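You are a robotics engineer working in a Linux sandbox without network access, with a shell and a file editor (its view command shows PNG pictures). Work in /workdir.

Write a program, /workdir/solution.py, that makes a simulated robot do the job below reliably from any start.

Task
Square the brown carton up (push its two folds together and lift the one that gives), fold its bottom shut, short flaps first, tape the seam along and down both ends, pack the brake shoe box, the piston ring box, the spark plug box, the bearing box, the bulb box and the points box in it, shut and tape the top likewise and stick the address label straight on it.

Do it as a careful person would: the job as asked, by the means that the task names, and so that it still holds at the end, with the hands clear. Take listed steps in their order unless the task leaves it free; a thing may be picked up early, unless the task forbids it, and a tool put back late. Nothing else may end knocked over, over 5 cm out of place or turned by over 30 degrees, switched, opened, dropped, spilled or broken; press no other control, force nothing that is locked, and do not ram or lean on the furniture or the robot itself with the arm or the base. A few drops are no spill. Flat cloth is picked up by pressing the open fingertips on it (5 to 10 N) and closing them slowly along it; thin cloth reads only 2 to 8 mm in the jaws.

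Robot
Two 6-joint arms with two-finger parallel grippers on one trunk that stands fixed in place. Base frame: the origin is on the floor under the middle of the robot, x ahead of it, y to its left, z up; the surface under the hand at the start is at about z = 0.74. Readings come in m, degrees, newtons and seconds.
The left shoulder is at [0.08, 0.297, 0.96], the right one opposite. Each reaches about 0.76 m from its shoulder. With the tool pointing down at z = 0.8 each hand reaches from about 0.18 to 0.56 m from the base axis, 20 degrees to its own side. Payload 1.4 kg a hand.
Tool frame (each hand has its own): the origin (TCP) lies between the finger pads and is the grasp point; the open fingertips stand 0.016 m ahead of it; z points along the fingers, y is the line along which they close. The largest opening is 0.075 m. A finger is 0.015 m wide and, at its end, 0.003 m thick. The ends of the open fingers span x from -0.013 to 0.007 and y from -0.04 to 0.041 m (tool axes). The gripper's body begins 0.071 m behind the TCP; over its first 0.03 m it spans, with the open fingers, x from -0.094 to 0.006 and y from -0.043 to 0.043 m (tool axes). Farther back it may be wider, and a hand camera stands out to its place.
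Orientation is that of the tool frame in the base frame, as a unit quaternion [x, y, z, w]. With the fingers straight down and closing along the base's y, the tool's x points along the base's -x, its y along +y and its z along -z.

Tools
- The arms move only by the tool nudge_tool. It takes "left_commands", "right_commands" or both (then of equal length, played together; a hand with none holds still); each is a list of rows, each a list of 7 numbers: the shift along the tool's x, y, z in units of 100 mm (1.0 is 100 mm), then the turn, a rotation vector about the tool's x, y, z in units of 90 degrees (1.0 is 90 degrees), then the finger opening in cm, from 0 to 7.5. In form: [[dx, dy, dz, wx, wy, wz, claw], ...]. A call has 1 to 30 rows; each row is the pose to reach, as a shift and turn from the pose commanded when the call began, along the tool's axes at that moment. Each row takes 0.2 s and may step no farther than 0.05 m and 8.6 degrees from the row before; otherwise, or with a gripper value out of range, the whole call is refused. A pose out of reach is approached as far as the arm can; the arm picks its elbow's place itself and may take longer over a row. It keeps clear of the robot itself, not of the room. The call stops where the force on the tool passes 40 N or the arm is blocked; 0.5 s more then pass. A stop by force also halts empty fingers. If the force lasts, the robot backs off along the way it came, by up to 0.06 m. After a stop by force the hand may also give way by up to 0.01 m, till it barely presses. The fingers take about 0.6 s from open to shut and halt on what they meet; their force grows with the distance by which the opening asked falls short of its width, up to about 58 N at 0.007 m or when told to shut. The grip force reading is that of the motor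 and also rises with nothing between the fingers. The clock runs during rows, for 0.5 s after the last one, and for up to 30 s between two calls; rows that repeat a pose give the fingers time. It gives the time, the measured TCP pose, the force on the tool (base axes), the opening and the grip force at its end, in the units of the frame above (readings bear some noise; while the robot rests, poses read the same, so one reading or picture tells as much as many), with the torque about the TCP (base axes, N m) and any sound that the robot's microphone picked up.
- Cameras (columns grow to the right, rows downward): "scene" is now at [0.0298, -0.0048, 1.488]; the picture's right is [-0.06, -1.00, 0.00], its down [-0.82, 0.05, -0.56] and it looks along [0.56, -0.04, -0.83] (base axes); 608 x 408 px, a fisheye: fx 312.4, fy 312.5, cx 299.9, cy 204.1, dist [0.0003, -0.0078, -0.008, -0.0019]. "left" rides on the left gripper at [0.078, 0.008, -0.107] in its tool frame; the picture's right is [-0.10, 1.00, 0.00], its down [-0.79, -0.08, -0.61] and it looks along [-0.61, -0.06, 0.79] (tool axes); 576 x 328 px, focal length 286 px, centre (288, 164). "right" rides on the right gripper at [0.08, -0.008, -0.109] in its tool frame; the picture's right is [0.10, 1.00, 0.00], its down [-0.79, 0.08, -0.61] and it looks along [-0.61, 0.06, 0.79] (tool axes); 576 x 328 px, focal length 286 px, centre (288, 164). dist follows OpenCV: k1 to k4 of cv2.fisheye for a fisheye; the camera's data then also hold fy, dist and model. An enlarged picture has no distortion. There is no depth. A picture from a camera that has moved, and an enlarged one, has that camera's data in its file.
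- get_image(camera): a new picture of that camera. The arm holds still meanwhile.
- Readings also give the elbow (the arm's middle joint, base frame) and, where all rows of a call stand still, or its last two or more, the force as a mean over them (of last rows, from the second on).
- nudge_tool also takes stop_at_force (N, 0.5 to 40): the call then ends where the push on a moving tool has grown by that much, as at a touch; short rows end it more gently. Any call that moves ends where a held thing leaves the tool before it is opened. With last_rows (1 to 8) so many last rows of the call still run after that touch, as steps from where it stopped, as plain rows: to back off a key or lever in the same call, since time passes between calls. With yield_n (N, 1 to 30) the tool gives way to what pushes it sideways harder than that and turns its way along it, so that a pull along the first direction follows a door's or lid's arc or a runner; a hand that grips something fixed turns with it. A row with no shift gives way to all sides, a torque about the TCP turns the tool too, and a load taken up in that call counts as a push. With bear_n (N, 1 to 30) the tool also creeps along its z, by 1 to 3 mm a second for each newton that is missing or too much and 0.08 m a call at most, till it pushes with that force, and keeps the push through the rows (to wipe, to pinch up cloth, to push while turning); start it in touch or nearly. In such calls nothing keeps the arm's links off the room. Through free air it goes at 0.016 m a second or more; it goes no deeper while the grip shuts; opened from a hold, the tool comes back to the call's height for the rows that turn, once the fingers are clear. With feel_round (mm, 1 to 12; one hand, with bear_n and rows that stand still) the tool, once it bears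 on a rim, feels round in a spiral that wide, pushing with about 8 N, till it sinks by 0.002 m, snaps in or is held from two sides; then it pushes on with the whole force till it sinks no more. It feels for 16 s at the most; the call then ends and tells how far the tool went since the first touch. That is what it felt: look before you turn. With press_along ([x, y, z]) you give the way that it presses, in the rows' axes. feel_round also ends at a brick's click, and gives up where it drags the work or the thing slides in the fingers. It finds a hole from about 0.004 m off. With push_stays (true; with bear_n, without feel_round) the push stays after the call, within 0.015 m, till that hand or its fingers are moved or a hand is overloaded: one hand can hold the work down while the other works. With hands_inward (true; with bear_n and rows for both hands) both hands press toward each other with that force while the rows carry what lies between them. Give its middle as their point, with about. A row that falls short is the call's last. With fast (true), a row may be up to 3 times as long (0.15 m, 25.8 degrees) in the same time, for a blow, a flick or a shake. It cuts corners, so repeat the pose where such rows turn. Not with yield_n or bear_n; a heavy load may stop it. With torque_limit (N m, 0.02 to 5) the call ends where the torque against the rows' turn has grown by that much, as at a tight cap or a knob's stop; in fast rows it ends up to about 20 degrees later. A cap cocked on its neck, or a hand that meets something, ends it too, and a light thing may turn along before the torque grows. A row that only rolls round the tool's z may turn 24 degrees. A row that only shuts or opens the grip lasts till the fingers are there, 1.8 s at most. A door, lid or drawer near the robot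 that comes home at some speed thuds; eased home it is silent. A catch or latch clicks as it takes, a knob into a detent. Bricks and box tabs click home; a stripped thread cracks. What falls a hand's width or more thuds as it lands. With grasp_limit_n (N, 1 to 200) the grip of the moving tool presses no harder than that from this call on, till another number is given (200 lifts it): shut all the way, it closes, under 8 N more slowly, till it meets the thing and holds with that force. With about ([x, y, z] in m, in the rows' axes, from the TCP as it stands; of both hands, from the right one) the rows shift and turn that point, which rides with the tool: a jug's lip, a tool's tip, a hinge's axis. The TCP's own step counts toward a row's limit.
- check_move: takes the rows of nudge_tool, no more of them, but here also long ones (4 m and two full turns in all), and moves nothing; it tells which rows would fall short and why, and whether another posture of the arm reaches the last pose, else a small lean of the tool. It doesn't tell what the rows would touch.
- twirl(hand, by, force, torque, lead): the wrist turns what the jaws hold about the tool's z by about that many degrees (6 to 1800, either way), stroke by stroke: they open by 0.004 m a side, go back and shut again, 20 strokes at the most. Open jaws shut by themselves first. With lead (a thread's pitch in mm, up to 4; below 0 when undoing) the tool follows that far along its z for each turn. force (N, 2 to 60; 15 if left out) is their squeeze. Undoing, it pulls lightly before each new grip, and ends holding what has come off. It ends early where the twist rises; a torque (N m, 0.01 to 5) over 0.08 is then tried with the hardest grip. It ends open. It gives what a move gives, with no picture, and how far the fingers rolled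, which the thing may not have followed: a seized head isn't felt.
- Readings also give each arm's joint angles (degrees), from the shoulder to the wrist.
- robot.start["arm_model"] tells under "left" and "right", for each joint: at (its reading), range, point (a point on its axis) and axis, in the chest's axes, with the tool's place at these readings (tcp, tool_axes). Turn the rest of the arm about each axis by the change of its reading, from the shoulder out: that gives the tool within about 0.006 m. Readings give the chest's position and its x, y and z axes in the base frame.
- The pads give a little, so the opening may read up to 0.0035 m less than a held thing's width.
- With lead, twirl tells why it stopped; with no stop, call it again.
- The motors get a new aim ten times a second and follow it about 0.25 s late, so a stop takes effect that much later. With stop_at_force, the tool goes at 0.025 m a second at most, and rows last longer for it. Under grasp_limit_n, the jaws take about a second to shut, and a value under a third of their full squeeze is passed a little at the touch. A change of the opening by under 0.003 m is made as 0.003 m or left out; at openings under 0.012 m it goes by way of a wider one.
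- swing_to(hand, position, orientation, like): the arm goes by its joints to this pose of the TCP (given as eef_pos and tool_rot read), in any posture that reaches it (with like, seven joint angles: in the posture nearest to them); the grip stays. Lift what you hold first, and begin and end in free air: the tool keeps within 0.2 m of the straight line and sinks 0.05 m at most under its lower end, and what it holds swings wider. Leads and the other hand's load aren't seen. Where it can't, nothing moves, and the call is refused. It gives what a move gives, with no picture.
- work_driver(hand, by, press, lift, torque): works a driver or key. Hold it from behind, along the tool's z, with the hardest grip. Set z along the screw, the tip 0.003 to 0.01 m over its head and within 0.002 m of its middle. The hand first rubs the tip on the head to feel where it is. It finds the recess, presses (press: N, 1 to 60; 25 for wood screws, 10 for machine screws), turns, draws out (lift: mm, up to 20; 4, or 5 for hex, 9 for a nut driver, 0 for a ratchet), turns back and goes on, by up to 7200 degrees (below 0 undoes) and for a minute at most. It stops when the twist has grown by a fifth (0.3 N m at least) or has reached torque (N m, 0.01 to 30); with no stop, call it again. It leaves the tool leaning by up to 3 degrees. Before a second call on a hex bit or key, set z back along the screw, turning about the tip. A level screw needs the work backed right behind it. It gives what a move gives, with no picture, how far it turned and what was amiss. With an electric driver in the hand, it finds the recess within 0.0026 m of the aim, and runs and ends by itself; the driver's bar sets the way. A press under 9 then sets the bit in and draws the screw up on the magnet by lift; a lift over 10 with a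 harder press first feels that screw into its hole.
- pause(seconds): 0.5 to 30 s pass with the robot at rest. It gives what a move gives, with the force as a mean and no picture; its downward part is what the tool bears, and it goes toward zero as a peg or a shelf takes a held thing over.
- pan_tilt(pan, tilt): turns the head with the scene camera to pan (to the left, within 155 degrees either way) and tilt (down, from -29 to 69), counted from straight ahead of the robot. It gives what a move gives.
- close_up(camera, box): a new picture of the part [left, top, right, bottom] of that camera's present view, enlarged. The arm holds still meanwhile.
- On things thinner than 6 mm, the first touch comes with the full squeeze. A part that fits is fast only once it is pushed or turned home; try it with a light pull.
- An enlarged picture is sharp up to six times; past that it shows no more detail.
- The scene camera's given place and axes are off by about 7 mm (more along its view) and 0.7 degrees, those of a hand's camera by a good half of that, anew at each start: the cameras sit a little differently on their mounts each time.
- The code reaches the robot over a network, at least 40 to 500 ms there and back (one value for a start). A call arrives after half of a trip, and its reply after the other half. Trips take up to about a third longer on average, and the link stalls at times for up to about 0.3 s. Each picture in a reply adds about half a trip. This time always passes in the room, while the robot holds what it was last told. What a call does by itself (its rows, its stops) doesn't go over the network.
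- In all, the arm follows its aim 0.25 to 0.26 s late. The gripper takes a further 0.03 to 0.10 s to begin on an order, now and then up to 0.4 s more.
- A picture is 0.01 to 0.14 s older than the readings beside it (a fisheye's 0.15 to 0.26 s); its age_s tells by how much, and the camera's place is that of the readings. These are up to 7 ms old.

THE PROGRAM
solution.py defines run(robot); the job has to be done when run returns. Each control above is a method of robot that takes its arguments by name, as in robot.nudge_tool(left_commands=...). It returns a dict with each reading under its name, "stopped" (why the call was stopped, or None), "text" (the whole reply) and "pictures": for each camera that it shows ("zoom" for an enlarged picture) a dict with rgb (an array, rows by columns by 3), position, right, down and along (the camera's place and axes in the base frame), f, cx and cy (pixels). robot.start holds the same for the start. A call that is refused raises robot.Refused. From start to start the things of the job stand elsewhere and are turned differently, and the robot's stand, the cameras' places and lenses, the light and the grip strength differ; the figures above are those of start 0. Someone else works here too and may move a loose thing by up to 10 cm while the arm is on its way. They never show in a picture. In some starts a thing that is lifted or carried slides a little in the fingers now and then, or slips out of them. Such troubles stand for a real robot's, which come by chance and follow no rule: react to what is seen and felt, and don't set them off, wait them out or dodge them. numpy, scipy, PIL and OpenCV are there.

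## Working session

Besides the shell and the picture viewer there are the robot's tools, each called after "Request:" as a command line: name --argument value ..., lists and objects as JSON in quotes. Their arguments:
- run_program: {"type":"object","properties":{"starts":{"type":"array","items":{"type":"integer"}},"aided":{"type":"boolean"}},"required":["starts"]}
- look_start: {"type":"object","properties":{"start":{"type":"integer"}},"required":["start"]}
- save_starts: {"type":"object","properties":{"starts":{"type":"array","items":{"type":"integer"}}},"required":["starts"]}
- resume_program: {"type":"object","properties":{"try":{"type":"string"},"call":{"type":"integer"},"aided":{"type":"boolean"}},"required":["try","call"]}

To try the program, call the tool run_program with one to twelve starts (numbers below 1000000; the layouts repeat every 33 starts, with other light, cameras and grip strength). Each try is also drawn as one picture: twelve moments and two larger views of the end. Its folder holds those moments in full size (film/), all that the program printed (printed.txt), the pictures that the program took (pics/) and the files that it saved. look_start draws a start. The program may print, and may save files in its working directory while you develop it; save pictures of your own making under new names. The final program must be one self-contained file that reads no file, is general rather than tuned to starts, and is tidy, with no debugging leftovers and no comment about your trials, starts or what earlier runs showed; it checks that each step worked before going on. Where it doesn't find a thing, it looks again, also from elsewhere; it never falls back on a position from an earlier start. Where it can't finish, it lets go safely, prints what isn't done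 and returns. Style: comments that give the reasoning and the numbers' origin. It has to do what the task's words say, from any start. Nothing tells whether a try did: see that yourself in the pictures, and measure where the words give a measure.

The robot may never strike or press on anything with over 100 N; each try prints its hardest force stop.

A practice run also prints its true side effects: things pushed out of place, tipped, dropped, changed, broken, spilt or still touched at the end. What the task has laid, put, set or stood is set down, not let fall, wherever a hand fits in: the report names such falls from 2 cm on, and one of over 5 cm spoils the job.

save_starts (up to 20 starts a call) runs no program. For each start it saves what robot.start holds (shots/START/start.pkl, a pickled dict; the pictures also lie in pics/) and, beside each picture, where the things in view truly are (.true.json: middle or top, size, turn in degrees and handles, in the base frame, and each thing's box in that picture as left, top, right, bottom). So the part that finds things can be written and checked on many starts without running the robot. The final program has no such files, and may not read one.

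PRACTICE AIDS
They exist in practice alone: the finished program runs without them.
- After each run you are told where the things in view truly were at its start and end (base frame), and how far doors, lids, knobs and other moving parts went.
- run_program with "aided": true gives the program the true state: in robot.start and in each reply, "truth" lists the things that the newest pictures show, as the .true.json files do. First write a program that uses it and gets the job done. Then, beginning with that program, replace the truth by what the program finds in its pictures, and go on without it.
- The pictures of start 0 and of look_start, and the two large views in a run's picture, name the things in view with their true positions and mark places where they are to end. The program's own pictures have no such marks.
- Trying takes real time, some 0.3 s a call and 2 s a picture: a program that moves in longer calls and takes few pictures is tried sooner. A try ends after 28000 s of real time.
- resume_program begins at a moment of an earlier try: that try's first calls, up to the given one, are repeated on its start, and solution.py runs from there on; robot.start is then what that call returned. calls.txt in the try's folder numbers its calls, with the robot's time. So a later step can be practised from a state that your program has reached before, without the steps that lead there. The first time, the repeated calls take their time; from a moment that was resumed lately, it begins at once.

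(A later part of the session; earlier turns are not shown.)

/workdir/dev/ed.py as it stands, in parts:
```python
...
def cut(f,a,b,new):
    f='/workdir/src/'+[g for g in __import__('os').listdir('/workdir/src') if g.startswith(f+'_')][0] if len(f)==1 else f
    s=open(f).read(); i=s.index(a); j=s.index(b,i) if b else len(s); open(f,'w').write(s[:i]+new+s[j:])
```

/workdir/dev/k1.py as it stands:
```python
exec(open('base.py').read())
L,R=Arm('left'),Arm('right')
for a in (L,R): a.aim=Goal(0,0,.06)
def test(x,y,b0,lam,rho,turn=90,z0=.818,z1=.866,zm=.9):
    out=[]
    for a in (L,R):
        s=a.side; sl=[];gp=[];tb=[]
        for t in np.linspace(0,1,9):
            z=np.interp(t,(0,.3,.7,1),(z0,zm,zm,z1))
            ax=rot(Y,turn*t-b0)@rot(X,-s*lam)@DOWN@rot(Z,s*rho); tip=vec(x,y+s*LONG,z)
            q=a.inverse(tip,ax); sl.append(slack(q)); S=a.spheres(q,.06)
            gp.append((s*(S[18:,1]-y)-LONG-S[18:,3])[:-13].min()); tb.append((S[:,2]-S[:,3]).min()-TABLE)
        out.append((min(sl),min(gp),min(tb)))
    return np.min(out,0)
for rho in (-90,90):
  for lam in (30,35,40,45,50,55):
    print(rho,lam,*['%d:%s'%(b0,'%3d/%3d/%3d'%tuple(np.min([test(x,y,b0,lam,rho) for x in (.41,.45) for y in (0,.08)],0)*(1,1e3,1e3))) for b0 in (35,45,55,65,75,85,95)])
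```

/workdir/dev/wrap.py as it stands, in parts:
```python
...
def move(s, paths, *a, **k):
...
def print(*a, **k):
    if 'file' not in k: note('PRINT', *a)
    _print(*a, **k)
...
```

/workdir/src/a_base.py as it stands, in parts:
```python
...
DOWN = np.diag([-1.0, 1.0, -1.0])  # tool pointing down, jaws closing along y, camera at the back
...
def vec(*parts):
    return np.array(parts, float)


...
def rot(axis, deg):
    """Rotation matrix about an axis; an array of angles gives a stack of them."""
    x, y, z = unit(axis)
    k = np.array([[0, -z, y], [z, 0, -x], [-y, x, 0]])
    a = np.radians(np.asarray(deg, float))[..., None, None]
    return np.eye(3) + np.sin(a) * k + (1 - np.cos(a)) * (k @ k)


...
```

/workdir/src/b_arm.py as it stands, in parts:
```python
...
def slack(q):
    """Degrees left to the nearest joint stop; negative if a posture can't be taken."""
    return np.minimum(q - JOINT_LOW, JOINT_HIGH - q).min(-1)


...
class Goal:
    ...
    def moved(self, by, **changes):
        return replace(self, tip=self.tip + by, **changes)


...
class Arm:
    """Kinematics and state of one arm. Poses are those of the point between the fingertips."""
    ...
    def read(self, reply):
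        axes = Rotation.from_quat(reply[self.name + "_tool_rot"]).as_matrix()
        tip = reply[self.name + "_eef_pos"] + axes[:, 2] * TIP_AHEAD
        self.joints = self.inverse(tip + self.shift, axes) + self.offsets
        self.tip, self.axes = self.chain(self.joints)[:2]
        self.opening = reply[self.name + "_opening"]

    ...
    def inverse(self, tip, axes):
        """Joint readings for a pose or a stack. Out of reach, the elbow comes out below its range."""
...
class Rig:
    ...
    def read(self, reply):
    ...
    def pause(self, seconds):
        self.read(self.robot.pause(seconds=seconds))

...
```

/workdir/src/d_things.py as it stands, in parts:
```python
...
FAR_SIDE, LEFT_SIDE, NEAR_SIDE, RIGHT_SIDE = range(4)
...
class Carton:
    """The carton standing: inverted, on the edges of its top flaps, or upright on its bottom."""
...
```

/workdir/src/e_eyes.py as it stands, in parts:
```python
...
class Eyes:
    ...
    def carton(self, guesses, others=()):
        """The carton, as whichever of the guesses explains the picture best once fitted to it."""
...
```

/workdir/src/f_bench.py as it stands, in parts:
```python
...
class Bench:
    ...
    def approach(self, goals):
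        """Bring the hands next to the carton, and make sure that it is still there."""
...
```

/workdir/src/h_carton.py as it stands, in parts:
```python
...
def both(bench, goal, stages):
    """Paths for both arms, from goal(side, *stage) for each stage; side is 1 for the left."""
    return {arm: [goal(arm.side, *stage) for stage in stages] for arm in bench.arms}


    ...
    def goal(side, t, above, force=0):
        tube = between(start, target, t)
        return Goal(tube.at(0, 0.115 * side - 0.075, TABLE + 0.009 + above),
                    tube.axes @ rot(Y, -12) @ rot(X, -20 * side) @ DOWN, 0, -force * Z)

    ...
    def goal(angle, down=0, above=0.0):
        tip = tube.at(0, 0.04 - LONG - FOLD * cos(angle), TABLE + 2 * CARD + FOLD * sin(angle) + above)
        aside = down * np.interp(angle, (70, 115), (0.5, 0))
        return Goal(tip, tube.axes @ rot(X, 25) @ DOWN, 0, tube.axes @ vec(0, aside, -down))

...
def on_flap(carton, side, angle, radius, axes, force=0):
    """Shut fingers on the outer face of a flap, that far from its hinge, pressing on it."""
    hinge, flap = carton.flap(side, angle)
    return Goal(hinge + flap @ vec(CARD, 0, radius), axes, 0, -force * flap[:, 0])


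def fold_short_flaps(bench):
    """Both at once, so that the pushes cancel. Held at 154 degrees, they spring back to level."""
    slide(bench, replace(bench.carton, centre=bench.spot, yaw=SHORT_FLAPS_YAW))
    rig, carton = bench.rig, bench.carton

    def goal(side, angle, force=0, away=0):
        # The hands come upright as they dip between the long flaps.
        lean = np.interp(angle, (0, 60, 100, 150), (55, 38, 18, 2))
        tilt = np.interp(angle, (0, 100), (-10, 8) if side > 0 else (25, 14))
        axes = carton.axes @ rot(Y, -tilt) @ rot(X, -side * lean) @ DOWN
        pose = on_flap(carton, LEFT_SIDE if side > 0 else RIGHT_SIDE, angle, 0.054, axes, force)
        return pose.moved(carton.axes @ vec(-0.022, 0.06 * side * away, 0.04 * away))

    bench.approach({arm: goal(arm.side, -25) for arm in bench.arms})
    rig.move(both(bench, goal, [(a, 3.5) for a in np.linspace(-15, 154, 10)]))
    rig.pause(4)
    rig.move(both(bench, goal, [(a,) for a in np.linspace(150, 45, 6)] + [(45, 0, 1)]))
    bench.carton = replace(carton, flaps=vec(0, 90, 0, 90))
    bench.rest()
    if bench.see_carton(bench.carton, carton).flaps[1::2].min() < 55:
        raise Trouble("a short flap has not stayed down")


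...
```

```bash
cd /workdir/dev; cat mk.py; cat wrap.py; cat lg.sh; ls
```

```text
"""mk.py [last] [run first]: build solution.py with the wrapper; 'final' builds it plain"""
import os,sys,glob,pickle,zlib,base64
src=''.join(open(f).read() for f in sorted(glob.glob('/workdir/src/[a-w]_*.py'))); a=sys.argv[1:]
if a[:1]!=['final']:
    last=int(a[0]) if a else 99; first=0; st=None
    if len(a)>1:
        first=int(a[2]); ck=pickle.load(open(f'/workdir/runs/{a[1]}/ck{first:02d}.pkl','rb')); st=base64.b64encode(zlib.compress(pickle.dumps(ck))).decode(); print('resume at call',ck[0])
    if os.environ.get('X'): src+=open(os.environ['X']).read()
    src+=f'\nTRACE={os.environ.get("TRACE","").split()}\nFIRST,LAST,TRIES,STATE={first},{last},{os.environ.get("TR",0)},{st!r}\n'+open('/workdir/dev/wrap.py').read()
open('/workdir/solution.py','w').write(src); compile(src,'s','exec')


# ================================================================ development wrapper
import pickle, base64, zlib, time, traceback
np.set_printoptions(precision=3, suppress=True, linewidth=220)
class D: trace = False; n = 0; t = 0; truth = {}; fresh = {}; log = open('log.txt', 'w', buffering=1); views = []; rec = open('eyes.pkl', 'wb'); bench = None; last = None
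def note(*a): print('%3d %6.1f' % (D.n, D.t), *a, file=D.log)
def freeze(o):
    if isinstance(o, Arm) and freeze.deep: return ('@arm', o.name)
    if type(o).__name__ in ('Goal', 'Load', 'Block', 'Tube', 'Carton', 'Gun'): return ('@', type(o).__name__, freeze(vars(o)))
    if isinstance(o, dict): return {k: freeze(v) for k, v in o.items()}
    if isinstance(o, (list, tuple)): return [freeze(v) for v in o]
    return o
freeze.deep = True
def thaw(o):
    if isinstance(o, tuple) and o[0] == '@': return globals()[o[1]](**thaw(o[2]))
    if isinstance(o, dict): return {k: thaw(v) for k, v in o.items()}
    if isinstance(o, list): return [thaw(v) for v in o]
    return o
def parts_of(b): return {'bench': b, 'eyes': b.eyes, 'left': b.left, 'right': b.right}
def snapshot(b): return {k: freeze({n: v for n, v in vars(o).items() if n not in ('rig', 'eyes', 'left', 'right', 'arms', 'head')}) for k, o in parts_of(b).items()}
class Proxy:
    def __init__(s, r): s.r = r; s.start = r.start; s.Refused = r.Refused
    def __getattr__(s, name):
        def call(**k):
            rep = getattr(s.r, name)(**k); D.n += 1; D.t = rep.get('t', D.t); D.last = rep
            D.fresh = {t['name']: t for t in rep.get('truth') or []}; D.truth.update(D.fresh)
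            x = [l for l in rep['text'].split('\n') if l.startswith(('heard', 'stopped')) or 'reach' in l]
            if rep['stopped'] or x: note('   !', rep['stopped'] or '', *[l[:150] for l in x])
            return rep
        return call
def true_carton():
    T = D.truth; t = T.get('brown carton')
    if not t: return ''
    o = 'T%s y%d t%d' % (np.array(t['centre']), wrap(t['yaw'] + 90 - 45, 180) + 45, t['tilt'])
    if t['tilt'] > 80:
        y = t['yaw'] + 90; c = vec(*t['centre']) + heading(y) * SHORT; o = 'T%s y%d t%d' % (c, wrap(y - 45, 180) + 45, t['tilt'])
    return o + ' ' + ' '.join(''.join(w[0] for w in n.split()[2:]) + '=%.0f' % v['now'] for n, v in sorted(T.items()) if n.startswith('brown carton') and 'now' in v and abs(v['now']) > 3 and (n.endswith('flap') or 'right' in n))
def overlay(v, parts, name):
    im = cv2.resize(v.picture['rgb'], v.shape[::-1], interpolation=cv2.INTER_AREA)[..., ::-1].copy()
    im[v.hidden] = im[v.hidden] // 2 + np.uint8([60, 0, 0])
    for p in parts: cv2.drawContours(im, cv2.findContours(v.draw([p]), 0, 1)[0], -1, (0, 255, 0))
    cv2.imwrite('o%03d_%s.jpg' % (D.n, name), im)
def watch(cls, name, after):
    f = getattr(cls, name)
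    def g(s, *a, **k):
        D.views = []; r = f(s, *a, **k)
        try:
            after(s, r, *a)
            pickle.dump(dict(n=D.n, name=name, args=freeze(a), result=freeze(r) if name != 'fingertip' else None, views=[v[:2] for v in D.views], state=snapshot(D.bench), truth=dict(D.truth)), D.rec); D.rec.flush()
        except Exception: note(traceback.format_exc())
        return r
    setattr(cls, name, g)
_view = Eyes.view
def view(s, *a, **k):
    v = _view(s, *a, **k); D.views.append((D.n, np.packbits(v.hidden), v)); return v
Eyes.view = view
def a_carton(s, r, g, *a):
    note('carton', r and '%s %s' % (type(r).__name__, r.numbers().round(3)), true_carton()); overlay(D.views[-1][2], (r or g[0]).parts(), 'carton')
def err(r, n, turn=0, period=180):
    t = D.truth.get(n)
    if not r or not t: return r and (r.centre, round(yaw_of(r)))
    c = r.origin if isinstance(r, Gun) else r.centre
    return '%s y%.0f err %s %.0f%s' % (c, yaw_of(r), ((c - t['centre']) * 1e3).round(), wrap(yaw_of(r) - t['yaw'] - turn, period), ' tilt %d' % t['tilt'] if t['tilt'] else '')
def a_box(s, r, n, g, c): note(n, err(r, n, 0, 90)); (r or overlay(D.views[-1][2], g.parts(), 'box'))
def a_gun(s, r, *a): note('gun', err(r, 'red tape gun', 0, 360)); overlay(D.views[-1][2], r.parts() if r else [], 'gun')
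def a_label(s, r, *a): note('label', err(r, 'address label', 90)); overlay(D.views[-1][2], r.parts() if r else [], 'label')
def world(arm, g): return Gun(arm.tip + arm.axes @ g.origin, arm.axes @ g.axes)
def a_held(s, r, arm, h):
    t = D.fresh.get('red tape gun'); w = world(arm, r or h)
    note('held gun', bool(r), 'roller moved', ((w.at(Gun.ROLLER) - world(arm, h).at(Gun.ROLLER)) * 1e3).round(), t and ('origin err', ((w.origin - t['centre']) * 1e3).round(), 'handle err', ((w.at(vec(-.094, -.016, 0)) - t['handles'][0]) * 1e3).round()))
    overlay(D.views[-1][2], w.parts(), 'held')
watch(Eyes, 'carton', a_carton); watch(Eyes, 'box', a_box); watch(Eyes, 'gun', a_gun); watch(Eyes, 'label', a_label); watch(Eyes, 'held_gun', a_held)
watch(Eyes, 'fingertip', lambda s, r, arm: note('tip', arm.name, arm.tip, r and ((r[1] - r[0].project(arm.tip)) / r[0].scale(arm.tip) * 1e3).round(1)))
_move = Rig.move
def move(s, paths, *a, **k):
    first = next(iter(paths.values()))
    if D.trace and isinstance(first, list):
        for i in range(len(first)): move(s, {arm: p[i] for arm, p in paths.items()}, *a, **{**k, 'hold': k.get('hold', 0) * (i == len(first) - 1)})
        return
    try: _move(s, paths, *a, **k)
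    finally:
        note('    ', *['%s %s e%s r%.0f%s o%.1f' % (arm.name[0], arm.contact(), ((arm.contact() - arm.contact(arm.aim)) * 1e3).round().astype(int), norm(turn_between(arm.axes, arm.aim.axes)), ' F%.0f' % norm(arm.aim.push) if arm.aim.push.any() else '', arm.opening * 1e3) for arm in paths], '| ' + true_carton() if 'brown carton' in D.fresh else '')
        if D.trace:
            f = D.last; s.read(s.robot.get_image(camera='scene')); note('          ', true_carton(), 'f', *[f.get(a.name + '_wrist_force') for a in paths], *['%s=%s' % (n[13:15], v['centre']) for n, v in sorted(D.fresh.items()) if n.endswith(('left wall', 'right wall'))])
Rig.move = move
_print = print
def print(*a, **k):
    if 'file' not in k: note('PRINT', *a)
    _print(*a, **k)
def traced(name):
    f = globals()[name]
    def g(*a, **k):
        note('>', name, *[x for x in a[1:] if isinstance(x, (str, bool))]); D.trace, was = name in TRACE, D.trace
        try: return f(*a, **k)
        finally: D.trace = was
    globals()[name] = g
for _n in 'calibrate shift_box carry_box turn_box take_box pack_box drag_flat fold_short_flaps lift_fold bend_over slide tumble break_long_flaps press_long_flaps take_gun move_gun lay_tape take_label'.split(): traced(_n)
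if TRIES:
    _att=Bench.attempt
    Bench.attempt=lambda s,a,*x,**k:_att(s,a,*x,tries=TRIES)
def staged(k, what, step):
    def g(b):
        if k < FIRST: return
        if k >= LAST: raise SystemExit
        pickle.dump((D.n, snapshot(b)), open('ck%02d.pkl' % k, 'ab')); note('=====', k, what, 'real %.0f' % (time.time() - T0))
        if k == 1: note('mount', b.eyes.mount * [1e3, 1e3, 1e3, 1, 1, 1], [(a.offsets, a.shift * 1e3) for a in b.arms], b.eyes.edge, b.eyes.wall, b.spot, [(f.centre[:2], f.half[:2]) for f in b.fixtures[1:]])
        return globals().get(step.__name__, step)(b)
    return what, g
T0 = time.time(); STEPS = tuple(staged(k, *s) for k, s in enumerate(STEPS))
_init = Bench.__init__
def init(s, robot):
    _init(s, robot); D.bench = s
    if STATE:
        D.n, st = pickle.loads(zlib.decompress(base64.b64decode(STATE)))
        for k, o in parts_of(s).items(): vars(o).update(thaw(st[k]))
        s.eyes.pan = None; s.eyes.turn(0)
Bench.__init__ = init
_run = run
def run(robot):
    try: _run(Proxy(robot))
    except SystemExit: pass
    finally: note('END real %.0f' % (time.time() - T0)); _print('calls', D.n, 't', D.t, 'real %.0f' % (time.time() - T0))
#!/bin/bash
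# lg.sh RUN FROM [TO]: part of a log
d=$(ls -d /workdir/runs/$1*|head -1); sed -n "/===== $2 /,/===== ${3:-99} /p" $d/log.txt | sed 's/(the readings are from.*//' | cut -c1-${W:-170} | if [ -z "$T" ]; then sed 's/| T.*//'; else cat; fi
base.py
crop.py
dry.py
e1.py
e2.py
e3.py
e4.py
e5.py
e6.py
e7.py
ed.py
g1.py
g2.py
g3.py
g4.py
g5.py
g6.py
geo.py
gun0.py
h1.py
h2.py
h3.py
k1.py
k2.py
k3.py
kin.py
last.py
last_.py
lay.py
lg.sh
lib0.py
lib1.py
look.py
mk.py
mk.sh
mont.py
rep.py
stands.json
t1.py
t10.py
t11.py
t12.py
t13.py
t14.py
t15.py
t16.py
t17.py
t18.py
t19.py
t2.py
t20.py
t21.py
t22.py
t23.py
t24.py
t25.py
t26.py
t27.py
t28.py
t29.py
t3.py
t4.py
t5.py
t6.py
t7.py
t8.py
t9.py
vis.py
wrap.py
x1.py
x2.py
```

```bash
cd /workdir; cat src/k_run.py; W=230 T=1 dev/lg.sh 070_start0 "fold_short_flaps" | head -60
```

```text
# -------------------------------------------------------------------------------------------- job

STEPS = (
    ("looking over the table", get_ready),
    ("making room", make_room),
    ("squaring the carton", square),
    ("standing it on its top", stand_on_top),
    ("folding the short bottom flaps", fold_short_flaps),
    ("folding the long bottom flaps", fold_long_flaps),
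    ("taping the bottom", tape),
    ("laying the carton down", lay_down),
    ("standing it upright", stand_upright),
    ("packing the boxes", pack),
    ("folding the short top flaps", fold_short_flaps),
    ("folding the long top flaps", fold_long_flaps),
    ("taping the top", tape),
    ("sticking on the label", stick_label),
    ("putting the tape gun back", return_gun),
)


def run(robot):
    bench = Bench(robot)
    for number, (_, step) in enumerate(STEPS):
        try:
            bench.attempt(step)
        except Trouble as trouble:
            print(f"Stopped: {trouble}. Not done:", ", ".join(what for what, _ in STEPS[number:]))
            return
    print("Done.")
```

```bash
cd /workdir; W=230 T=1 dev/lg.sh 070_start0 4 | head -50; cat dev/x2.py | head -40
```

```text
332  531.2 ===== 4 folding the short bottom flaps real 144
332  531.2 > fold_short_flaps
332  531.2 > slide
333  531.2 carton Carton [ 0.406  0.029 11.5   -3.938 -2.5    0.     0.    -1.25 ] T[0.411 0.034 0.866] y11 t90 rw=86
335  536.6      l [0.356 0.16  0.959] e[-1  0 -1] r1 o0.0 r [ 0.413 -0.111  0.96 ] e[1 0 0] r1 o0.0 | T[0.411 0.034 0.866] y11 t90 rw=86
336  536.6            T[0.411 0.034 0.866] y11 t90 rw=86 f [1.2, 0.7, 0.4] [-1.6, -0.5, 1.0] le=[0.39, 0.139, 0.866] ri=[0.434, -0.08, 0.866]
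337  536.6 carton Carton [ 0.406  0.029 11.25  -3.562 -2.5    0.     0.    -1.25 ] T[0.411 0.034 0.866] y11 t90 rw=86
338  538.2      l [0.355 0.144 0.967] e[-4 -7  2] r2 F4 o0.0 r [ 0.405 -0.092  0.968] e[-5  9  4] r2 F4 o0.0 | T[0.411 0.034 0.866] y11 t90 rw=86
339  538.2            T[0.411 0.034 0.866] y11 t90 rw=86 f [1.3, 1.2, 0.2] [2.7, -1.7, 1.4] le=[0.39, 0.139, 0.866] ri=[0.434, -0.08, 0.866]
340  539.1      l [0.36  0.132 0.966] e[-3 -3 -2] r1 F3 o0.0 r [ 0.403 -0.081  0.963] e[-4  4 -4] r2 F3 o0.0 | T[0.41  0.037 0.866] y12 t90 lbf=8 rbf=7 rw=86
341  539.1            T[0.41  0.037 0.866] y12 t90 lbf=8 rbf=7 rw=86 f [-0.1, 3.8, 0.1] [6.0, -2.5, 0.0] le=[0.389, 0.14, 0.866] ri=[0.435, -0.079, 0.866]
342  540.3      l [0.362 0.119 0.96 ] e[-3  2 -5] r1 F3 o0.0 r [ 0.405 -0.076  0.952] e[  2  -8 -12] r2 F3 o0.0 | T[0.411 0.037 0.866] y12 t90 lbf=23 rbf=14 rw=86
343  540.3            T[0.411 0.037 0.866] y12 t90 lbf=24 rbf=14 rw=85 f [-3.4, 4.2, -1.1] [1.8, -6.1, 0.6] le=[0.389, 0.141, 0.866] ri=[0.435, -0.078, 0.866]
344  541.5      l [0.362 0.108 0.956] e[-7  6  0] r2 F4 o0.0 r [ 0.403 -0.069  0.94 ] e[  3 -16 -17] r4 F4 o0.0 | T[0.426 0.06  0.866] y24 t90 fbf=-11 lbf=35 rbf=13 rw=71
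345  541.5            T[0.426 0.06  0.866] y24 t90 fbf=-11 lbf=35 rbf=13 rw=71 f [-0.1, 8.4, 6.1] [3.8, -7.7, 1.8] le=[0.388, 0.138, 0.866] ri=[0.477, -0.067, 0.866]
346  542.7      l [0.363 0.1   0.949] e[-8 10  6] r3 F4 o0.0 r [ 0.402 -0.07   0.93 ] e[  4 -29 -13] r6 F4 o0.0 | T[0.426 0.06  0.866] y24 t90 fbf=-18 lbf=47 rbf=12 rw=70
347  542.7            T[0.426 0.06  0.866] y24 t90 fbf=-18 lbf=47 rbf=12 rw=70 f [-0.9, 9.8, 9.6] [-3.7, -11.3, 2.9] le=[0.389, 0.138, 0.866] ri=[0.477, -0.067, 0.866]
348  543.8      l [0.366 0.096 0.943] e[-7 13 16] r1 F4 o0.0 r [ 0.404 -0.071  0.917] e[  8 -38 -10] r8 F4 o0.0 | T[0.429 0.061 0.866] y24 t90 fbf=-25 lbf=55 rbf=4 rw=70
349  543.8            T[0.429 0.061 0.866] y24 t90 fbf=-25 lbf=55 rbf=3 rw=70 f [-5.1, 10.7, 11.9] [-2.1, -10.6, 2.0] le=[0.391, 0.139, 0.866] ri=[0.48, -0.066, 0.866]
350  544.9      l [0.367 0.094 0.938] e[-6 12 28] r1 F3 o0.0 r [ 0.403 -0.073  0.902] e[  7 -41  -8] r7 F3 o0.0 | T[0.429 0.061 0.866] y24 t90 fbf=-32 lbf=62 rbf=9 rw=71
351  544.9            T[0.429 0.061 0.866] y24 t90 fbf=-32 lbf=62 rbf=9 rw=71 f [-4.0, 9.7, 17.2] [-0.1, -9.3, 3.6] le=[0.391, 0.139, 0.866] ri=[0.48, -0.066, 0.866]
352  546.0      l [0.37  0.094 0.935] e[-3  9 42] r3 F3 o0.0 r [ 0.41  -0.072  0.901] e[ 13 -37   8] r6 F3 o0.0 | T[0.431 0.062 0.866] y24 t90 fbf=-33 lbf=63 rbf=14 rw=71
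353  546.0            T[0.431 0.062 0.866] y24 t90 fbf=-33 lbf=63 rbf=14 rw=71 f [-3.1, 6.5, 21.7] [0.4, -8.1, 7.3] le=[0.394, 0.14, 0.866] ri=[0.482, -0.065, 0.866]
354  547.1      l [0.374 0.097 0.933] e[ 3  3 55] r5 F3 o0.0 r [ 0.417 -0.071  0.9  ] e[ 18 -26  22] r6 F3 o0.0 | T[0.435 0.064 0.866] y24 t90 bbf=-4 fbf=-34 lbf=64 rbf=18 rw=71
355  547.1            T[0.435 0.064 0.866] y24 t90 bbf=-4 fbf=-34 lbf=64 rbf=18 rw=71 f [-3.4, 6.6, 25.9] [-1.5, -7.8, 10.5] le=[0.398, 0.142, 0.866] ri=[0.486, -0.063, 0.866]
356  548.0      l [0.381 0.102 0.929] e[13 -5 63] r8 F3 o0.0 r [ 0.427 -0.069  0.898] e[ 25 -11  32] r7 F3 o0.0 | T[0.443 0.067 0.865] y24 t90 bbf=-4 fbf=-34 lbf=64 rbf=19 rw=72
357  548.0            T[0.443 0.067 0.865] y24 t90 bbf=-4 fbf=-34 lbf=64 rbf=19 rw=72 f [-3.1, 3.1, 27.0] [-0.9, -4.2, 11.3] le=[0.406, 0.147, 0.864] ri=[0.494, -0.059, 0.864]
359  553.7      l [0.389 0.102 0.927] e[21 -2 59] r9 o0.0 r [ 0.431 -0.066  0.897] e[ 30 -11  28] r8 o0.0 | T[0.449 0.068 0.863] y23 t90 bbf=-3 fbf=-34 lbf=67 rbf=20 rw=74
360  553.7            T[0.449 0.068 0.863] y23 t90 bbf=-3 fbf=-34 lbf=67 rbf=20 rw=74 f [-3.7, 7.1, 23.6] [-1.9, -10.7, 8.0] le=[0.412, 0.151, 0.863] ri=[0.498, -0.056, 0.863]
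361  554.9      l [0.39  0.101 0.931] e[18 11 49] r7 o0.0 r [ 0.431 -0.065  0.898] e[ 33 -24  16] r10 o0.0 | T[0.449 0.068 0.863] y23 t90 fbf=-34 lbf=68 rbf=19 rw=74
362  554.9            T[0.449 0.068 0.863] y23 t90 fbf=-34 lbf=68 rbf=19 rw=74 f [-1.2, 5.7, 20.3] [4.9, -3.6, 7.3] le=[0.412, 0.151, 0.863] ri=[0.498, -0.056, 0.863]
363  556.0      l [0.385 0.099 0.932] e[12 16 32] r6 o0.0 r [ 0.425 -0.066  0.9  ] e[ 28 -33   0] r10 o0.0 | T[0.445 0.066 0.864] y23 t90 fbf=-33 lbf=68 rbf=15 rw=74
364  556.0            T[0.444 0.066 0.864] y23 t90 fbf=-33 lbf=68 rbf=15 rw=74 f [-1.9, 7.5, 16.8] [7.0, -5.0, 5.3] le=[0.408, 0.149, 0.864] ri=[0.493, -0.057, 0.864]
365  557.1      l [0.376 0.095 0.935] e[ 3 14 15] r4 o0.0 r [ 0.414 -0.07   0.904] e[ 17 -38 -16] r10 o0.0 | T[0.434 0.061 0.866] y23 t90 fbf=-30 lbf=67 rbf=8 rw=76
366  557.1            T[0.434 0.061 0.866] y23 t90 fbf=-30 lbf=67 rbf=8 rw=76 f [0.7, 5.5, 10.2] [5.9, -5.5, 2.2] le=[0.398, 0.146, 0.866] ri=[0.483, -0.061, 0.866]
367  558.3      l [0.372 0.1   0.936] e[ 0 13 -2] r4 o0.0 r [ 0.404 -0.069  0.908] e[  7 -31 -30] r10 o0.0 | T[0.428 0.06  0.868] y21 t90 fbf=-25 lbf=66 rbf=8 rw=77
368  558.3            T[0.428 0.06  0.868] y21 t90 fbf=-25 lbf=66 rbf=8 rw=77 f [4.8, 3.2, 4.6] [5.1, -4.5, -1.1] le=[0.393, 0.15, 0.866] ri=[0.473, -0.059, 0.87]
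369  559.4      l [0.367 0.101 0.95 ] e[-2  2 -4] r2 o0.0 r [ 0.4   -0.057  0.942] e[  0  -7 -12] r4 o0.0 | T[0.424 0.073 0.866] y23 t90 fbf=-18 lbf=57 rbf=10 rw=76
370  559.4            T[0.424 0.073 0.866] y23 t90 fbf=-18 lbf=57 rbf=10 rw=76 f [1.0, 1.3, -0.7] [3.6, -1.1, 0.8] le=[0.387, 0.159, 0.866] ri=[0.473, -0.047, 0.866]
371  561.0      l [0.355 0.156 0.985] e[-2 -2 -9] r1 o0.0 r [ 0.408 -0.106  0.981] e[ -4   3 -13] r1 o0.0 | T[0.424 0.074 0.866] y23 t90 fbf=-17 lbf=38 rbf=8 rw=76
372  561.0            T[0.424 0.074 0.866] y23 t90 fbf=-17 lbf=38 rbf=8 rw=76 f [-1.7, -1.4, -2.4] [-2.2, 0.4, -1.8] le=[0.387, 0.16, 0.866] ri=[0.473, -0.047, 0.866]
374  564.5 carton Carton [  0.418   0.054  22.5   -13.875  -7.5    10.    -10.      8.75 ] T[0.424 0.074 0.866] y23 t90 fbf=-17 lbf=38 rbf=8 rw=76
374  564.5 PRINT Stopped: a short flap has not stayed down. Not done: folding the short bottom flaps, folding the long bottom flaps, taping the bottom, laying the carton down, standing it upright, packing the boxes, folding the sh
374  564.5 END real 221
def x_test(bench):
    _p=Rig.pause
    for T in (10,25):
        Rig.pause=lambda s,t:_p(s,T)
        bend_over(bench)
        _p(bench.rig,15); bench.see_carton()
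    Rig.pause=_p
    tumble(bench, Carton(bench.spot, SHORT_FLAPS_YAW, inverted=True))
STEPS=STEPS[:3]+(('test',x_test),)+STEPS[4:]
```

```bash
cd /workdir/dev; cat base.py; cat k3.py; cat ed.py
```

```text
import glob,pickle,sys,time,json,os
SRC=[f for f in sorted(glob.glob('/workdir/src/[a-w]_*.py'))]
exec(compile(''.join(open(f).read() for f in SRC),'SRC','exec'))
np.set_printoptions(precision=3,suppress=True,linewidth=200)
def loadpic(f):
    d=json.load(open(f[:-4]+'.json')); d={k:(np.array(v) if isinstance(v,list) else v) for k,v in d.items()}; d['rgb']=cv2.imread(f)[...,::-1].copy(); return d
def resample(pics,point,size,head):
    """what close_up would give, made from pictures taken from the same place"""
    al=unit(point-head['position']); r=unit(np.cross(head['down'],al)); dn=np.cross(al,r); f=304/np.tan(size/2/norm(point-head['position']))
    u,v=np.meshgrid(np.arange(608)+.5-304,np.arange(608)+.5-304); rays=u[...,None]*r+v[...,None]*dn+f*al; out=np.full((608,608,3),90,np.uint8)
    for p in sorted(pics,key=lambda p:p['f']):
        x,y,z=(rays@p[k] for k in('right','down','along'))
        if p.get('model')=='fisheye':
            q=np.hypot(x,y); t=np.arctan2(q,z); k=p['dist']; t=t*(1+k[0]*t**2+k[1]*t**4+k[2]*t**6+k[3]*t**8); x,y=x*t/q,y*t/q
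        else: x,y=x/z,y/z
        mx,my=(p['cx']-.5+p['f']*x).astype('f4'),(p['cy']-.5+p['f']*y).astype('f4'); H,W=p['rgb'].shape[:2]; ok=(mx>0)&(mx<W-1)&(my>0)&(my<H-1)
        out[ok]=cv2.remap(p['rgb'],mx,my,cv2.INTER_LINEAR)[ok]
    return dict(rgb=out,position=head['position'],right=r,down=dn,along=al,f=f,cx=304,cy=304)
class OffEyes(Eyes):
    def __init__(s,pics,head): s.pics,s.head=pics,head; s.mount,s.cast=np.zeros(6),np.zeros(2); s.views=[]
    def view(s,point,size,shrink=2):
        v=View(resample(s.pics,point,size,s.head),s.mount,s.cast,shrink); s.views.append(v); return v
def overlay(v,parts,size=None):
    im=cv2.resize(v.picture['rgb'],v.shape[::-1],interpolation=cv2.INTER_AREA)[...,::-1].copy()
    im[v.hidden]=im[v.hidden]//2+np.uint8([60,0,0]); cv2.drawContours(im,cv2.findContours(v.draw(parts),0,1)[0],-1,(0,255,0)); return im if size is None else cv2.resize(im,(size,size))
exec(open('k1.py').read().split('for rho in')[0])
print('end of tumble')
for x,y in ((.41,.03),(.41,.08),(.455,.03),(.39,.03)):
 for yaw in (-10,0,10,20):
  print(x,y,yaw,*[(a.name,a.inverse(vec(x,y,.866)+rot(Z,yaw)@vec(0,a.side*LONG,0),rot(Z,yaw)@rot(Y,26)@rot(X,-a.side*45)@DOWN@rot(Z,-90*a.side)).round().astype(int)) for a in (L,R)])
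print('short flaps')
for x,y in ((.41,.03),(.41,.08),(.455,.03),(.39,.03)):
 for inv in (True,False):
  o=[]
  for yaw in (-10,0,10,20,30):
    c=Carton(vec(x,y,0),yaw,inv); m=[]
    for a in (L,R):
        side=a.side; sl=[]
        for angle in (-25,0,30,60,100,130,154):
            lean = np.interp(angle, (0, 60, 100, 150), (55, 38, 18, 2)); tilt = np.interp(angle, (0, 100), (-10, 8) if side > 0 else (25, 14))
            axes = c.axes @ rot(Y, -tilt) @ rot(X, -side * lean) @ DOWN
            p=on_flap(c, LEFT_SIDE if side > 0 else RIGHT_SIDE, angle, 0.054, axes, 0).moved(c.axes@vec(-.022,0,0)); sl.append(slack(a.inverse(p.tip,p.axes)))
        m.append(int(min(sl)))
    o.append((yaw,m))
  print(x,y,inv,o)
def sub(f,a,b,n=1):
    f='/workdir/src/'+[g for g in __import__('os').listdir('/workdir/src') if g.startswith(f+'_')][0] if len(f)==1 else f
    s=open(f).read(); assert s.count(a)>=1,(f,a); open(f,'w').write(s.replace(a,b) if n==0 else s.replace(a,b,n))
def cut(f,a,b,new):
    f='/workdir/src/'+[g for g in __import__('os').listdir('/workdir/src') if g.startswith(f+'_')][0] if len(f)==1 else f
    s=open(f).read(); i=s.index(a); j=s.index(b,i) if b else len(s); open(f,'w').write(s[:i]+new+s[j:])
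```

```bash
cd /workdir/dev; cat > k4.py <<'E'
exec(open('base.py').read())
L,R=Arm('left'),Arm('right')
for inv in (True,False):
 for yaw in (0,10,20):
  c=Carton(vec(.41,.03,0),yaw,inv)
  for a in (L,R):
   o=[]
   for angle,lean in ((-25,72),(0,72),(20,68),(40,50),(60,35)):
    best=[]
    for tilt in range(-40,61,10):
     for sw in (0,):
        axes=c.axes@rot(Y,-tilt)@rot(X,-a.side*lean)@DOWN
        p=on_flap(c,LEFT_SIDE if a.side>0 else RIGHT_SIDE,angle,.06,axes).moved(c.axes@vec(-.022,0,0))
        best.append(int(slack(a.inverse(p.tip,p.axes))))
    o.append(best)
   print(inv,yaw,a.name,*[np.array(b) for b in o[:4]])
E
python k4.py
```

```text
True 0 left [-19 -12  -5   2  10  14  12  11  10   8   7] [-13  -5   2  11  14  13  13  12  12  11  10] [-8  0 10 17 18 18 18 18 18 18 19] [-15  -3   8  20  31  38  39  41  43  35  27]
True 0 right [ 0  9 13 13 14 14 15 15 15 16 16] [10 11 12 13 15 16 17 18 19 20 21] [13 15 16 18 20 21 23 25 26 28 29] [-6  6 18 30 38 42 45 48 45 37 30]
True 10 left [ 7 13 13 13 14 14 14 15 15 16 16] [10 11 12 14 15 16 17 18 19 20 21] [13 14 16 18 20 22 24 26 28 27 22] [ 6 16 27 36 39 43 47 42 34 27 20]
True 10 right [-33 -24 -16  -6   2  13  12  11  10   9   7] [-27 -18  -8   1  12  13  13  12  11  11  10] [-23 -12   0  11  18  18  18  18  18  18  18] [-53 -22  -4  10  23  37  38  40  41  42  38]
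True 20 left [ 9 11 13 15 18 20 22 22 18 14 10] [10 13 15 18 21 24 26 23 20 16 12] [13 17 20 23 27 30 29 25 21 17 13] [25 30 34 39 45 45 40 34 29 23 17]
True 20 right [-81 -92 -81 -65 -46 -27 -17  -8   0   6   5] [-91 -84 -69 -51 -29 -17  -6   3   9   7   5] [-93 -76 -56 -30 -13   0  12  14  13  11   9] [-86 -92 -58 -19   2  17  32  34  33  32  32]
False 0 left [-8 -1  6 15 15 14 12 11 10  8  7] [-2  6 15 14 14 13 13 12 12 11 10] [ 3 13 17 17 18 18 18 18 18 18 19] [-2 10 22 34 36 38 39 41 33 25 18]
False 0 right [11 12 13 13 14 14 15 15 15 16 16] [10 11 12 13 15 16 17 18 19 20 21] [13 15 16 18 20 21 23 25 26 28 27] [ 6 20 32 35 38 42 45 43 36 28 22]
False 10 left [12 13 13 13 14 14 14 15 15 16 16] [10 11 12 14 15 16 17 18 19 20 16] [13 14 16 18 20 22 24 26 24 19 15] [19 30 33 36 39 43 38 31 24 17 11]
False 10 right [-22 -13  -4   5  15  14  12  11  10   9   7] [-16  -6   3  14  14  13  13  12  11  11  10] [-11   0  12  17  18  18  18  18  18  18  18] [-27  -5  10  24  36  37  38  40  41  38  30]
False 20 left [ 9 11 13 15 18 20 18 14 10  6  3] [10 13 15 18 21 22 19 15 12  8  5] [13 17 20 23 27 25 21 17 13  9  5] [25 30 34 39 41 35 29 23 18 12  7]
False 20 right [-92 -80 -63 -44 -23 -12  -3   5  10   7   5] [-83 -67 -48 -26 -13  -2   7  11   9   7   5] [-77 -56 -32 -11   1  13  16  14  13  11   9] [-89 -64 -26   1  17  32  34  34  33  32  32]
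```

```bash
cd /workdir/dev; python - <<'E'
from ed import *
cut('h','    def goal(side, angle, force=0, away=0):\n        # The hands come upright','    bench.carton = replace(carton, flaps=vec(0, 90, 0, 90))','''    def goal(side, angle, force=0, away=0):
        # The fingers point straight at the flap: if they slid along it, the carton would fold up
        # between them. The hands come upright, and keep to the near side, to dip between the
        # long flaps.
        lean = np.interp(angle, (15, 60, 100, 150), (72, 36, 18, 2))
        tilt = np.interp(angle, (0, 100), (10, 8) if side > 0 else (20, 14))
        axes = carton.axes @ rot(Y, -tilt) @ rot(X, -side * lean) @ DOWN
        pose = on_flap(carton, LEFT_SIDE if side > 0 else RIGHT_SIDE, angle, 0.058, axes, force)
        return pose.moved(carton.axes @ vec(-0.018, 0.06 * side * away, 0.04 * away))

    bench.approach({arm: goal(arm.side, -25) for arm in bench.arms})
    rig.move(both(bench, goal, [(-5,)] + [(a, 5) for a in np.linspace(5, 154, 10)]), step=0.012)
    rig.pause(4)
    rig.move(both(bench, goal, [(a,) for a in np.linspace(150, 45, 6)] + [(45, 0, 1)]))
''')
E
TR=1 TRACE="fold_short_flaps" python mk.py 5 069_start0 4
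```

```text
resume at call 330
```

Request:
resume_program --try "069_start0" --call 330 --aided true

```text
start 0: the program ran to its end; ended at 570 s after 52 calls; force stops 0; side effects: none; picture: runs/071_start0/film.png
truly, at the start (base frame, m): brown carton middle [0.344, 0.078, 0.742], turned -83.0 degrees; brake shoe box middle [0.569, 0.407, 0.758], turned 79.0 degrees; brown carton inside top [0.299, 0.073, 0.818], turned -83.0 degrees; piston ring box middle [0.601, 0.225, 0.749], turned -52.0 degrees; spark plug box middle [0.479, 0.257, 0.753], turned 71.0 degrees; bearing box middle [0.683, 0.36, 0.751], turned 177.0 degrees; bulb box middle [0.35, 0.361, 0.759], turned -169.0 degrees; points box middle [0.346, 0.254, 0.752], turned 110.0 degrees; address label middle [0.535, -0.438, 0.815], turned -96.0 degrees; brown carton back bottom flap middle [0.273, -0.081, 0.751], turned to 0.0 degrees (shut 90.0, open 0.0); brown carton back wall middle [0.361, -0.071, 0.751], turned to 178.0 degrees (shut 90.0, open 0.0); brown carton front bottom flap middle [0.255, 0.068, 0.742], turned to 0.0 degrees (shut 90.0, open 0.0); brown carton left bottom flap middle [0.255, 0.103, 0.748], turned to 0.0 degrees (shut 90.0, open 0.0); brown carton left wall middle [0.339, 0.113, 0.748], turned to 2.0 degrees (shut 90.0, open 0.0); brown carton back top flap middle [0.449, -0.06, 0.751], turned to 0.0 degrees (shut 90.0, open 0.0); brown carton left top flap middle [0.424, 0.123, 0.748], turned to 0.0 degrees (shut 90.0, open 0.0)
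truly, at the end (base frame, m): brown carton middle [0.335, 0.02, 0.866], turned -78.0 degrees; brake shoe box middle [0.57, 0.41, 0.758], turned 79.0 degrees; brown carton inside top [0.41, 0.036, 0.911], turned -78.0 degrees; piston ring box middle [0.496, 0.437, 0.749], turned 0.0 degrees; spark plug box middle [0.407, 0.437, 0.753], turned 16.0 degrees; bearing box middle [0.683, 0.36, 0.751], turned 177.0 degrees; bulb box middle [0.35, 0.361, 0.759], turned -169.0 degrees; points box middle [0.422, 0.377, 0.752], turned -164.0 degrees; address label middle [0.535, -0.438, 0.815], turned -96.0 degrees; brown carton right bottom flap middle [0.427, -0.039, 0.91], turned to 94.6 degrees (shut 90.0, open 0.0); brown carton right wall middle [0.433, -0.077, 0.866], turned to 87.5 degrees (shut 90.0, open 0.0); red tape gun middle [0.428, -0.282, 0.769], turned 6.0 degrees; brown carton back bottom flap middle [0.487, 0.046, 0.955], turned to -1.5 degrees (shut 90.0, open 0.0); brown carton front bottom flap middle [0.334, 0.02, 0.955], turned to -1.4 degrees (shut 90.0, open 0.0); brown carton left bottom flap middle [0.394, 0.104, 0.914], turned to 89.5 degrees (shut 90.0, open 0.0); label feeder middle [0.561, -0.441, 0.777], turned -96.0 degrees
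truly, parts that move: brown carton back bottom flap turns from 90 (shut) to 0 (open) degrees: 0 at the start, -1.8 to 0 on the way, -1.5 at the end; brown carton back wall turns from 90 (shut) to 0 (open) degrees: 178 at the start, 92.5 to 178 on the way, 92.5 at the end; brown carton front bottom flap turns from 90 (shut) to 0 (open) degrees: 0 at the start, -1.7 to 0 on the way, -1.4 at the end; brown carton left bottom flap turns from 90 (shut) to 0 (open) degrees: 0 at the start, 0 to 151.7 on the way, 89.5 at the end; brown carton left wall turns from 90 (shut) to 0 (open) degrees: 2 at the start, 2 to 87.5 on the way, 87.5 at the end; brown carton back top flap turns from 90 (shut) to 0 (open) degrees: 0 at the start, 0 to 0 on the way, 0 at the end; brown carton left top flap turns from 90 (shut) to 0 (open) degrees: 0 at the start, 0 to 0.6 on the way, 0.6 at the end; brown carton right bottom flap turns from 90 (shut) to 0 (open) degrees: -0.1 at the start, -0.1 to 160 on the way, 94.6 at the end
Stopped: a short flap has not stayed down. Not done: folding the short bottom flaps, folding the long bottom flaps, taping the bottom, laying the carton down, standing it upright, packing the boxes, folding the short top flaps, folding the long top flaps, taping the top, sticking on the label, putting the tape gun back
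calls 382 t 570.0 real 81
```

```bash
cd /workdir; W=200 T=1 dev/lg.sh 071_start0 4 | grep -v "^[0-9]* *[0-9.]* *T\[" | head -50; ls runs/071_start0 runs/071_start0/pics | tail -30
```

```text
332  531.2 ===== 4 folding the short bottom flaps real 3
332  531.2 > fold_short_flaps
332  531.2 > slide
333  531.2 carton Carton [ 0.406  0.029 11.5   -3.938 -2.5    0.     0.    -1.25 ] T[0.411 0.034 0.866] y11 t90 rw=86
335  536.6      l [0.36  0.163 0.962] e[-1  1 -2] r1 o0.0 r [ 0.417 -0.112  0.963] e[ 0 -1 -1] r1 o0.0 | T[0.411 0.034 0.866] y11 t90 rw=86
337  537.8      l [0.36  0.162 0.962] e[-1  0 -2] r1 o0.0 r [ 0.416 -0.112  0.962] e[ 0  0 -2] r1 o0.0 | T[0.411 0.034 0.866] y11 t90 rw=86
339  538.9      l [0.36  0.162 0.962] e[-1  0 -2] r1 o0.0 r [ 0.416 -0.111  0.962] e[ 0  0 -2] r1 o0.0 | T[0.411 0.034 0.866] y11 t90 rw=86
341  540.0      l [0.359 0.162 0.962] e[-1  0 -2] r1 o0.0 r [ 0.416 -0.111  0.962] e[-1  0 -2] r1 o0.0 | T[0.411 0.034 0.866] y11 t90 rw=86
343  540.0 carton Carton [ 0.406  0.029 11.25  -3.75  -2.5    1.25   0.    -1.25 ] T[0.411 0.034 0.866] y11 t90 rw=86
344  541.6      l [0.364 0.144 0.973] e[0 0 2] r1 o0.0 r [ 0.413 -0.093  0.966] e[ 0  0 -5] r1 o0.0 | T[0.411 0.034 0.866] y11 t90 rw=86
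346  543.0      l [0.365 0.131 0.973] e[-2 -3  2] r1 F5 o0.0 r [ 0.406 -0.078  0.968] e[-5  4 -3] r1 F5 o0.0 | T[0.411 0.037 0.866] y12 t90 lbf=9 rbf=8 rw=86
348  544.1      l [0.367 0.117 0.966] e[-3 -1 -3] r0 F5 o0.0 r [ 0.407 -0.067  0.966] e[-1  0 -2] r1 F5 o0.0 | T[0.411 0.037 0.866] y12 t90 lbf=24 rbf=21 rw=86
350  545.4      l [0.369 0.103 0.957] e[-4  0 -4] r1 F5 o0.0 r [ 0.404 -0.052  0.959] e[ 0  0 -2] r0 F5 o0.0 | T[0.411 0.037 0.866] y12 t90 lbf=41 rbf=39 rw=86
352  546.7      l [0.37  0.094 0.947] e[-5  3 -3] r1 F5 o0.0 r [ 0.402 -0.039  0.946] e[ 0  0 -4] r1 F5 o0.0 | T[0.41  0.037 0.866] y12 t90 lbf=55 rbf=58 rw=86
354  547.8      l [0.372 0.087 0.933] e[-5  4 -2] r1 F5 o0.0 r [ 0.4   -0.034  0.936] e[ 0 -3  0] r1 F5 o0.0 | T[0.41  0.036 0.866] y12 t90 lbf=71 rbf=70 rw=87
356  549.0      l [0.373 0.084 0.916] e[-5  6 -4] r2 F5 o0.0 r [ 0.399 -0.03   0.919] e[ 0 -3 -1] r1 F5 o0.0 | T[0.41  0.036 0.866] y12 t90 lbf=90 rbf=89 rw=88
358  550.1      l [0.372 0.087 0.899] e[-5  8 -4] r2 F5 o0.0 r [ 0.4   -0.032  0.9  ] e[ 0 -5 -2] r1 F5 o0.0 | T[0.41  0.036 0.866] y12 t90 lbf=107 rbf=110 rw=88
360  551.2      l [0.371 0.093 0.884] e[-5  9 -3] r2 F5 o0.0 r [ 0.401 -0.04   0.886] e[ 1 -8 -1] r1 F5 o0.0 | T[0.41  0.036 0.866] y12 t90 lbf=123 rbf=128 rw=88
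362  552.3      l [0.369 0.105 0.872] e[-5 11 -1] r2 F5 o0.0 r [ 0.403 -0.052  0.873] e[  1 -10   0] r2 F5 o0.0 | T[0.41  0.036 0.866] y12 t90 lbf=140 rbf=148 rw=88
364  553.4      l [0.368 0.115 0.866] e[-4  8  3] r1 F5 o0.0 r [ 0.405 -0.063  0.867] e[ 0 -8  5] r1 F5 o0.0 | T[0.41  0.036 0.866] y12 t90 lbf=152 rbf=160 rw=88
367  559.1      l [0.372 0.101 0.87 ] e[-1 -2  5] r1 o0.0 r [ 0.403 -0.047  0.871] e[-1  4  6] r1 o0.0 | T[0.41  0.036 0.866] y12 t90 lbf=140 rbf=146 rw=88
369  560.2      l [0.375 0.085 0.88 ] e[-1 -4  1] r0 o0.0 r [ 0.398 -0.032  0.876] e[-3  5 -4] r0 o0.0 | T[0.41  0.036 0.866] y12 t90 lbf=122 rbf=131 rw=88
371  561.3      l [0.377 0.077 0.899] e[-1 -3  0] r0 o0.0 r [ 0.397 -0.023  0.896] e[-3  5 -2] r0 o0.0 | T[0.41  0.036 0.866] y12 t90 lbf=105 rbf=111 rw=88
373  562.5      l [0.377 0.076 0.919] e[-1 -2 -1] r1 o0.0 r [ 0.397 -0.024  0.917] e[-2  4 -3] r1 o0.0 | T[0.41  0.036 0.866] y12 t90 lbf=90 rbf=95 rw=88
375  563.6      l [0.376 0.083 0.94 ] e[-1 -2  0] r1 o0.0 r [ 0.398 -0.029  0.936] e[-2  4 -4] r1 o0.0 | T[0.41  0.036 0.866] y12 t90 lbf=90 rbf=95 rw=88
377  564.9      l [0.374 0.095 0.956] e[ 0 -2 -1] r1 o0.0 r [ 0.403 -0.043  0.957] e[-1  3  0] r1 o0.0 | T[0.41  0.036 0.866] y12 t90 lbf=90 rbf=95 rw=88
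379  566.4      l [0.361 0.154 0.992] e[-1 -2 -5] r1 o0.0 r [ 0.411 -0.101  0.99 ] e[-4  4 -7] r1 o0.0 | T[0.41  0.036 0.866] y12 t90 lbf=90 rbf=95 rw=88
382  570.0 carton Carton [ 0.406  0.032 11.5   -2.25  -3.75   7.5    1.25  13.75 ] T[0.41  0.036 0.866] y12 t90 lbf=90 rbf=95 rw=88
382  570.0 PRINT Stopped: a short flap has not stayed down. Not done: folding the short bottom flaps, folding the long bottom flaps, taping the bottom, laying the carton down, standing it upright, pac
382  570.0 END real 81
401_scene.json
401_scene.png
403_scene.json
403_scene.png
405_scene.json
405_scene.png
407_scene.json
407_scene.png
409_scene.json
409_scene.png
411_scene.json
411_scene.png
413_scene.json
413_scene.png
416_scene.json
416_scene.png
418_scene.json
418_scene.png
420_scene.json
420_scene.png
422_scene.json
422_scene.png
424_scene.json
424_scene.png
426_scene.json
426_scene.png
428_scene.json
428_scene.png
430_zoom.json
430_zoom.png
```

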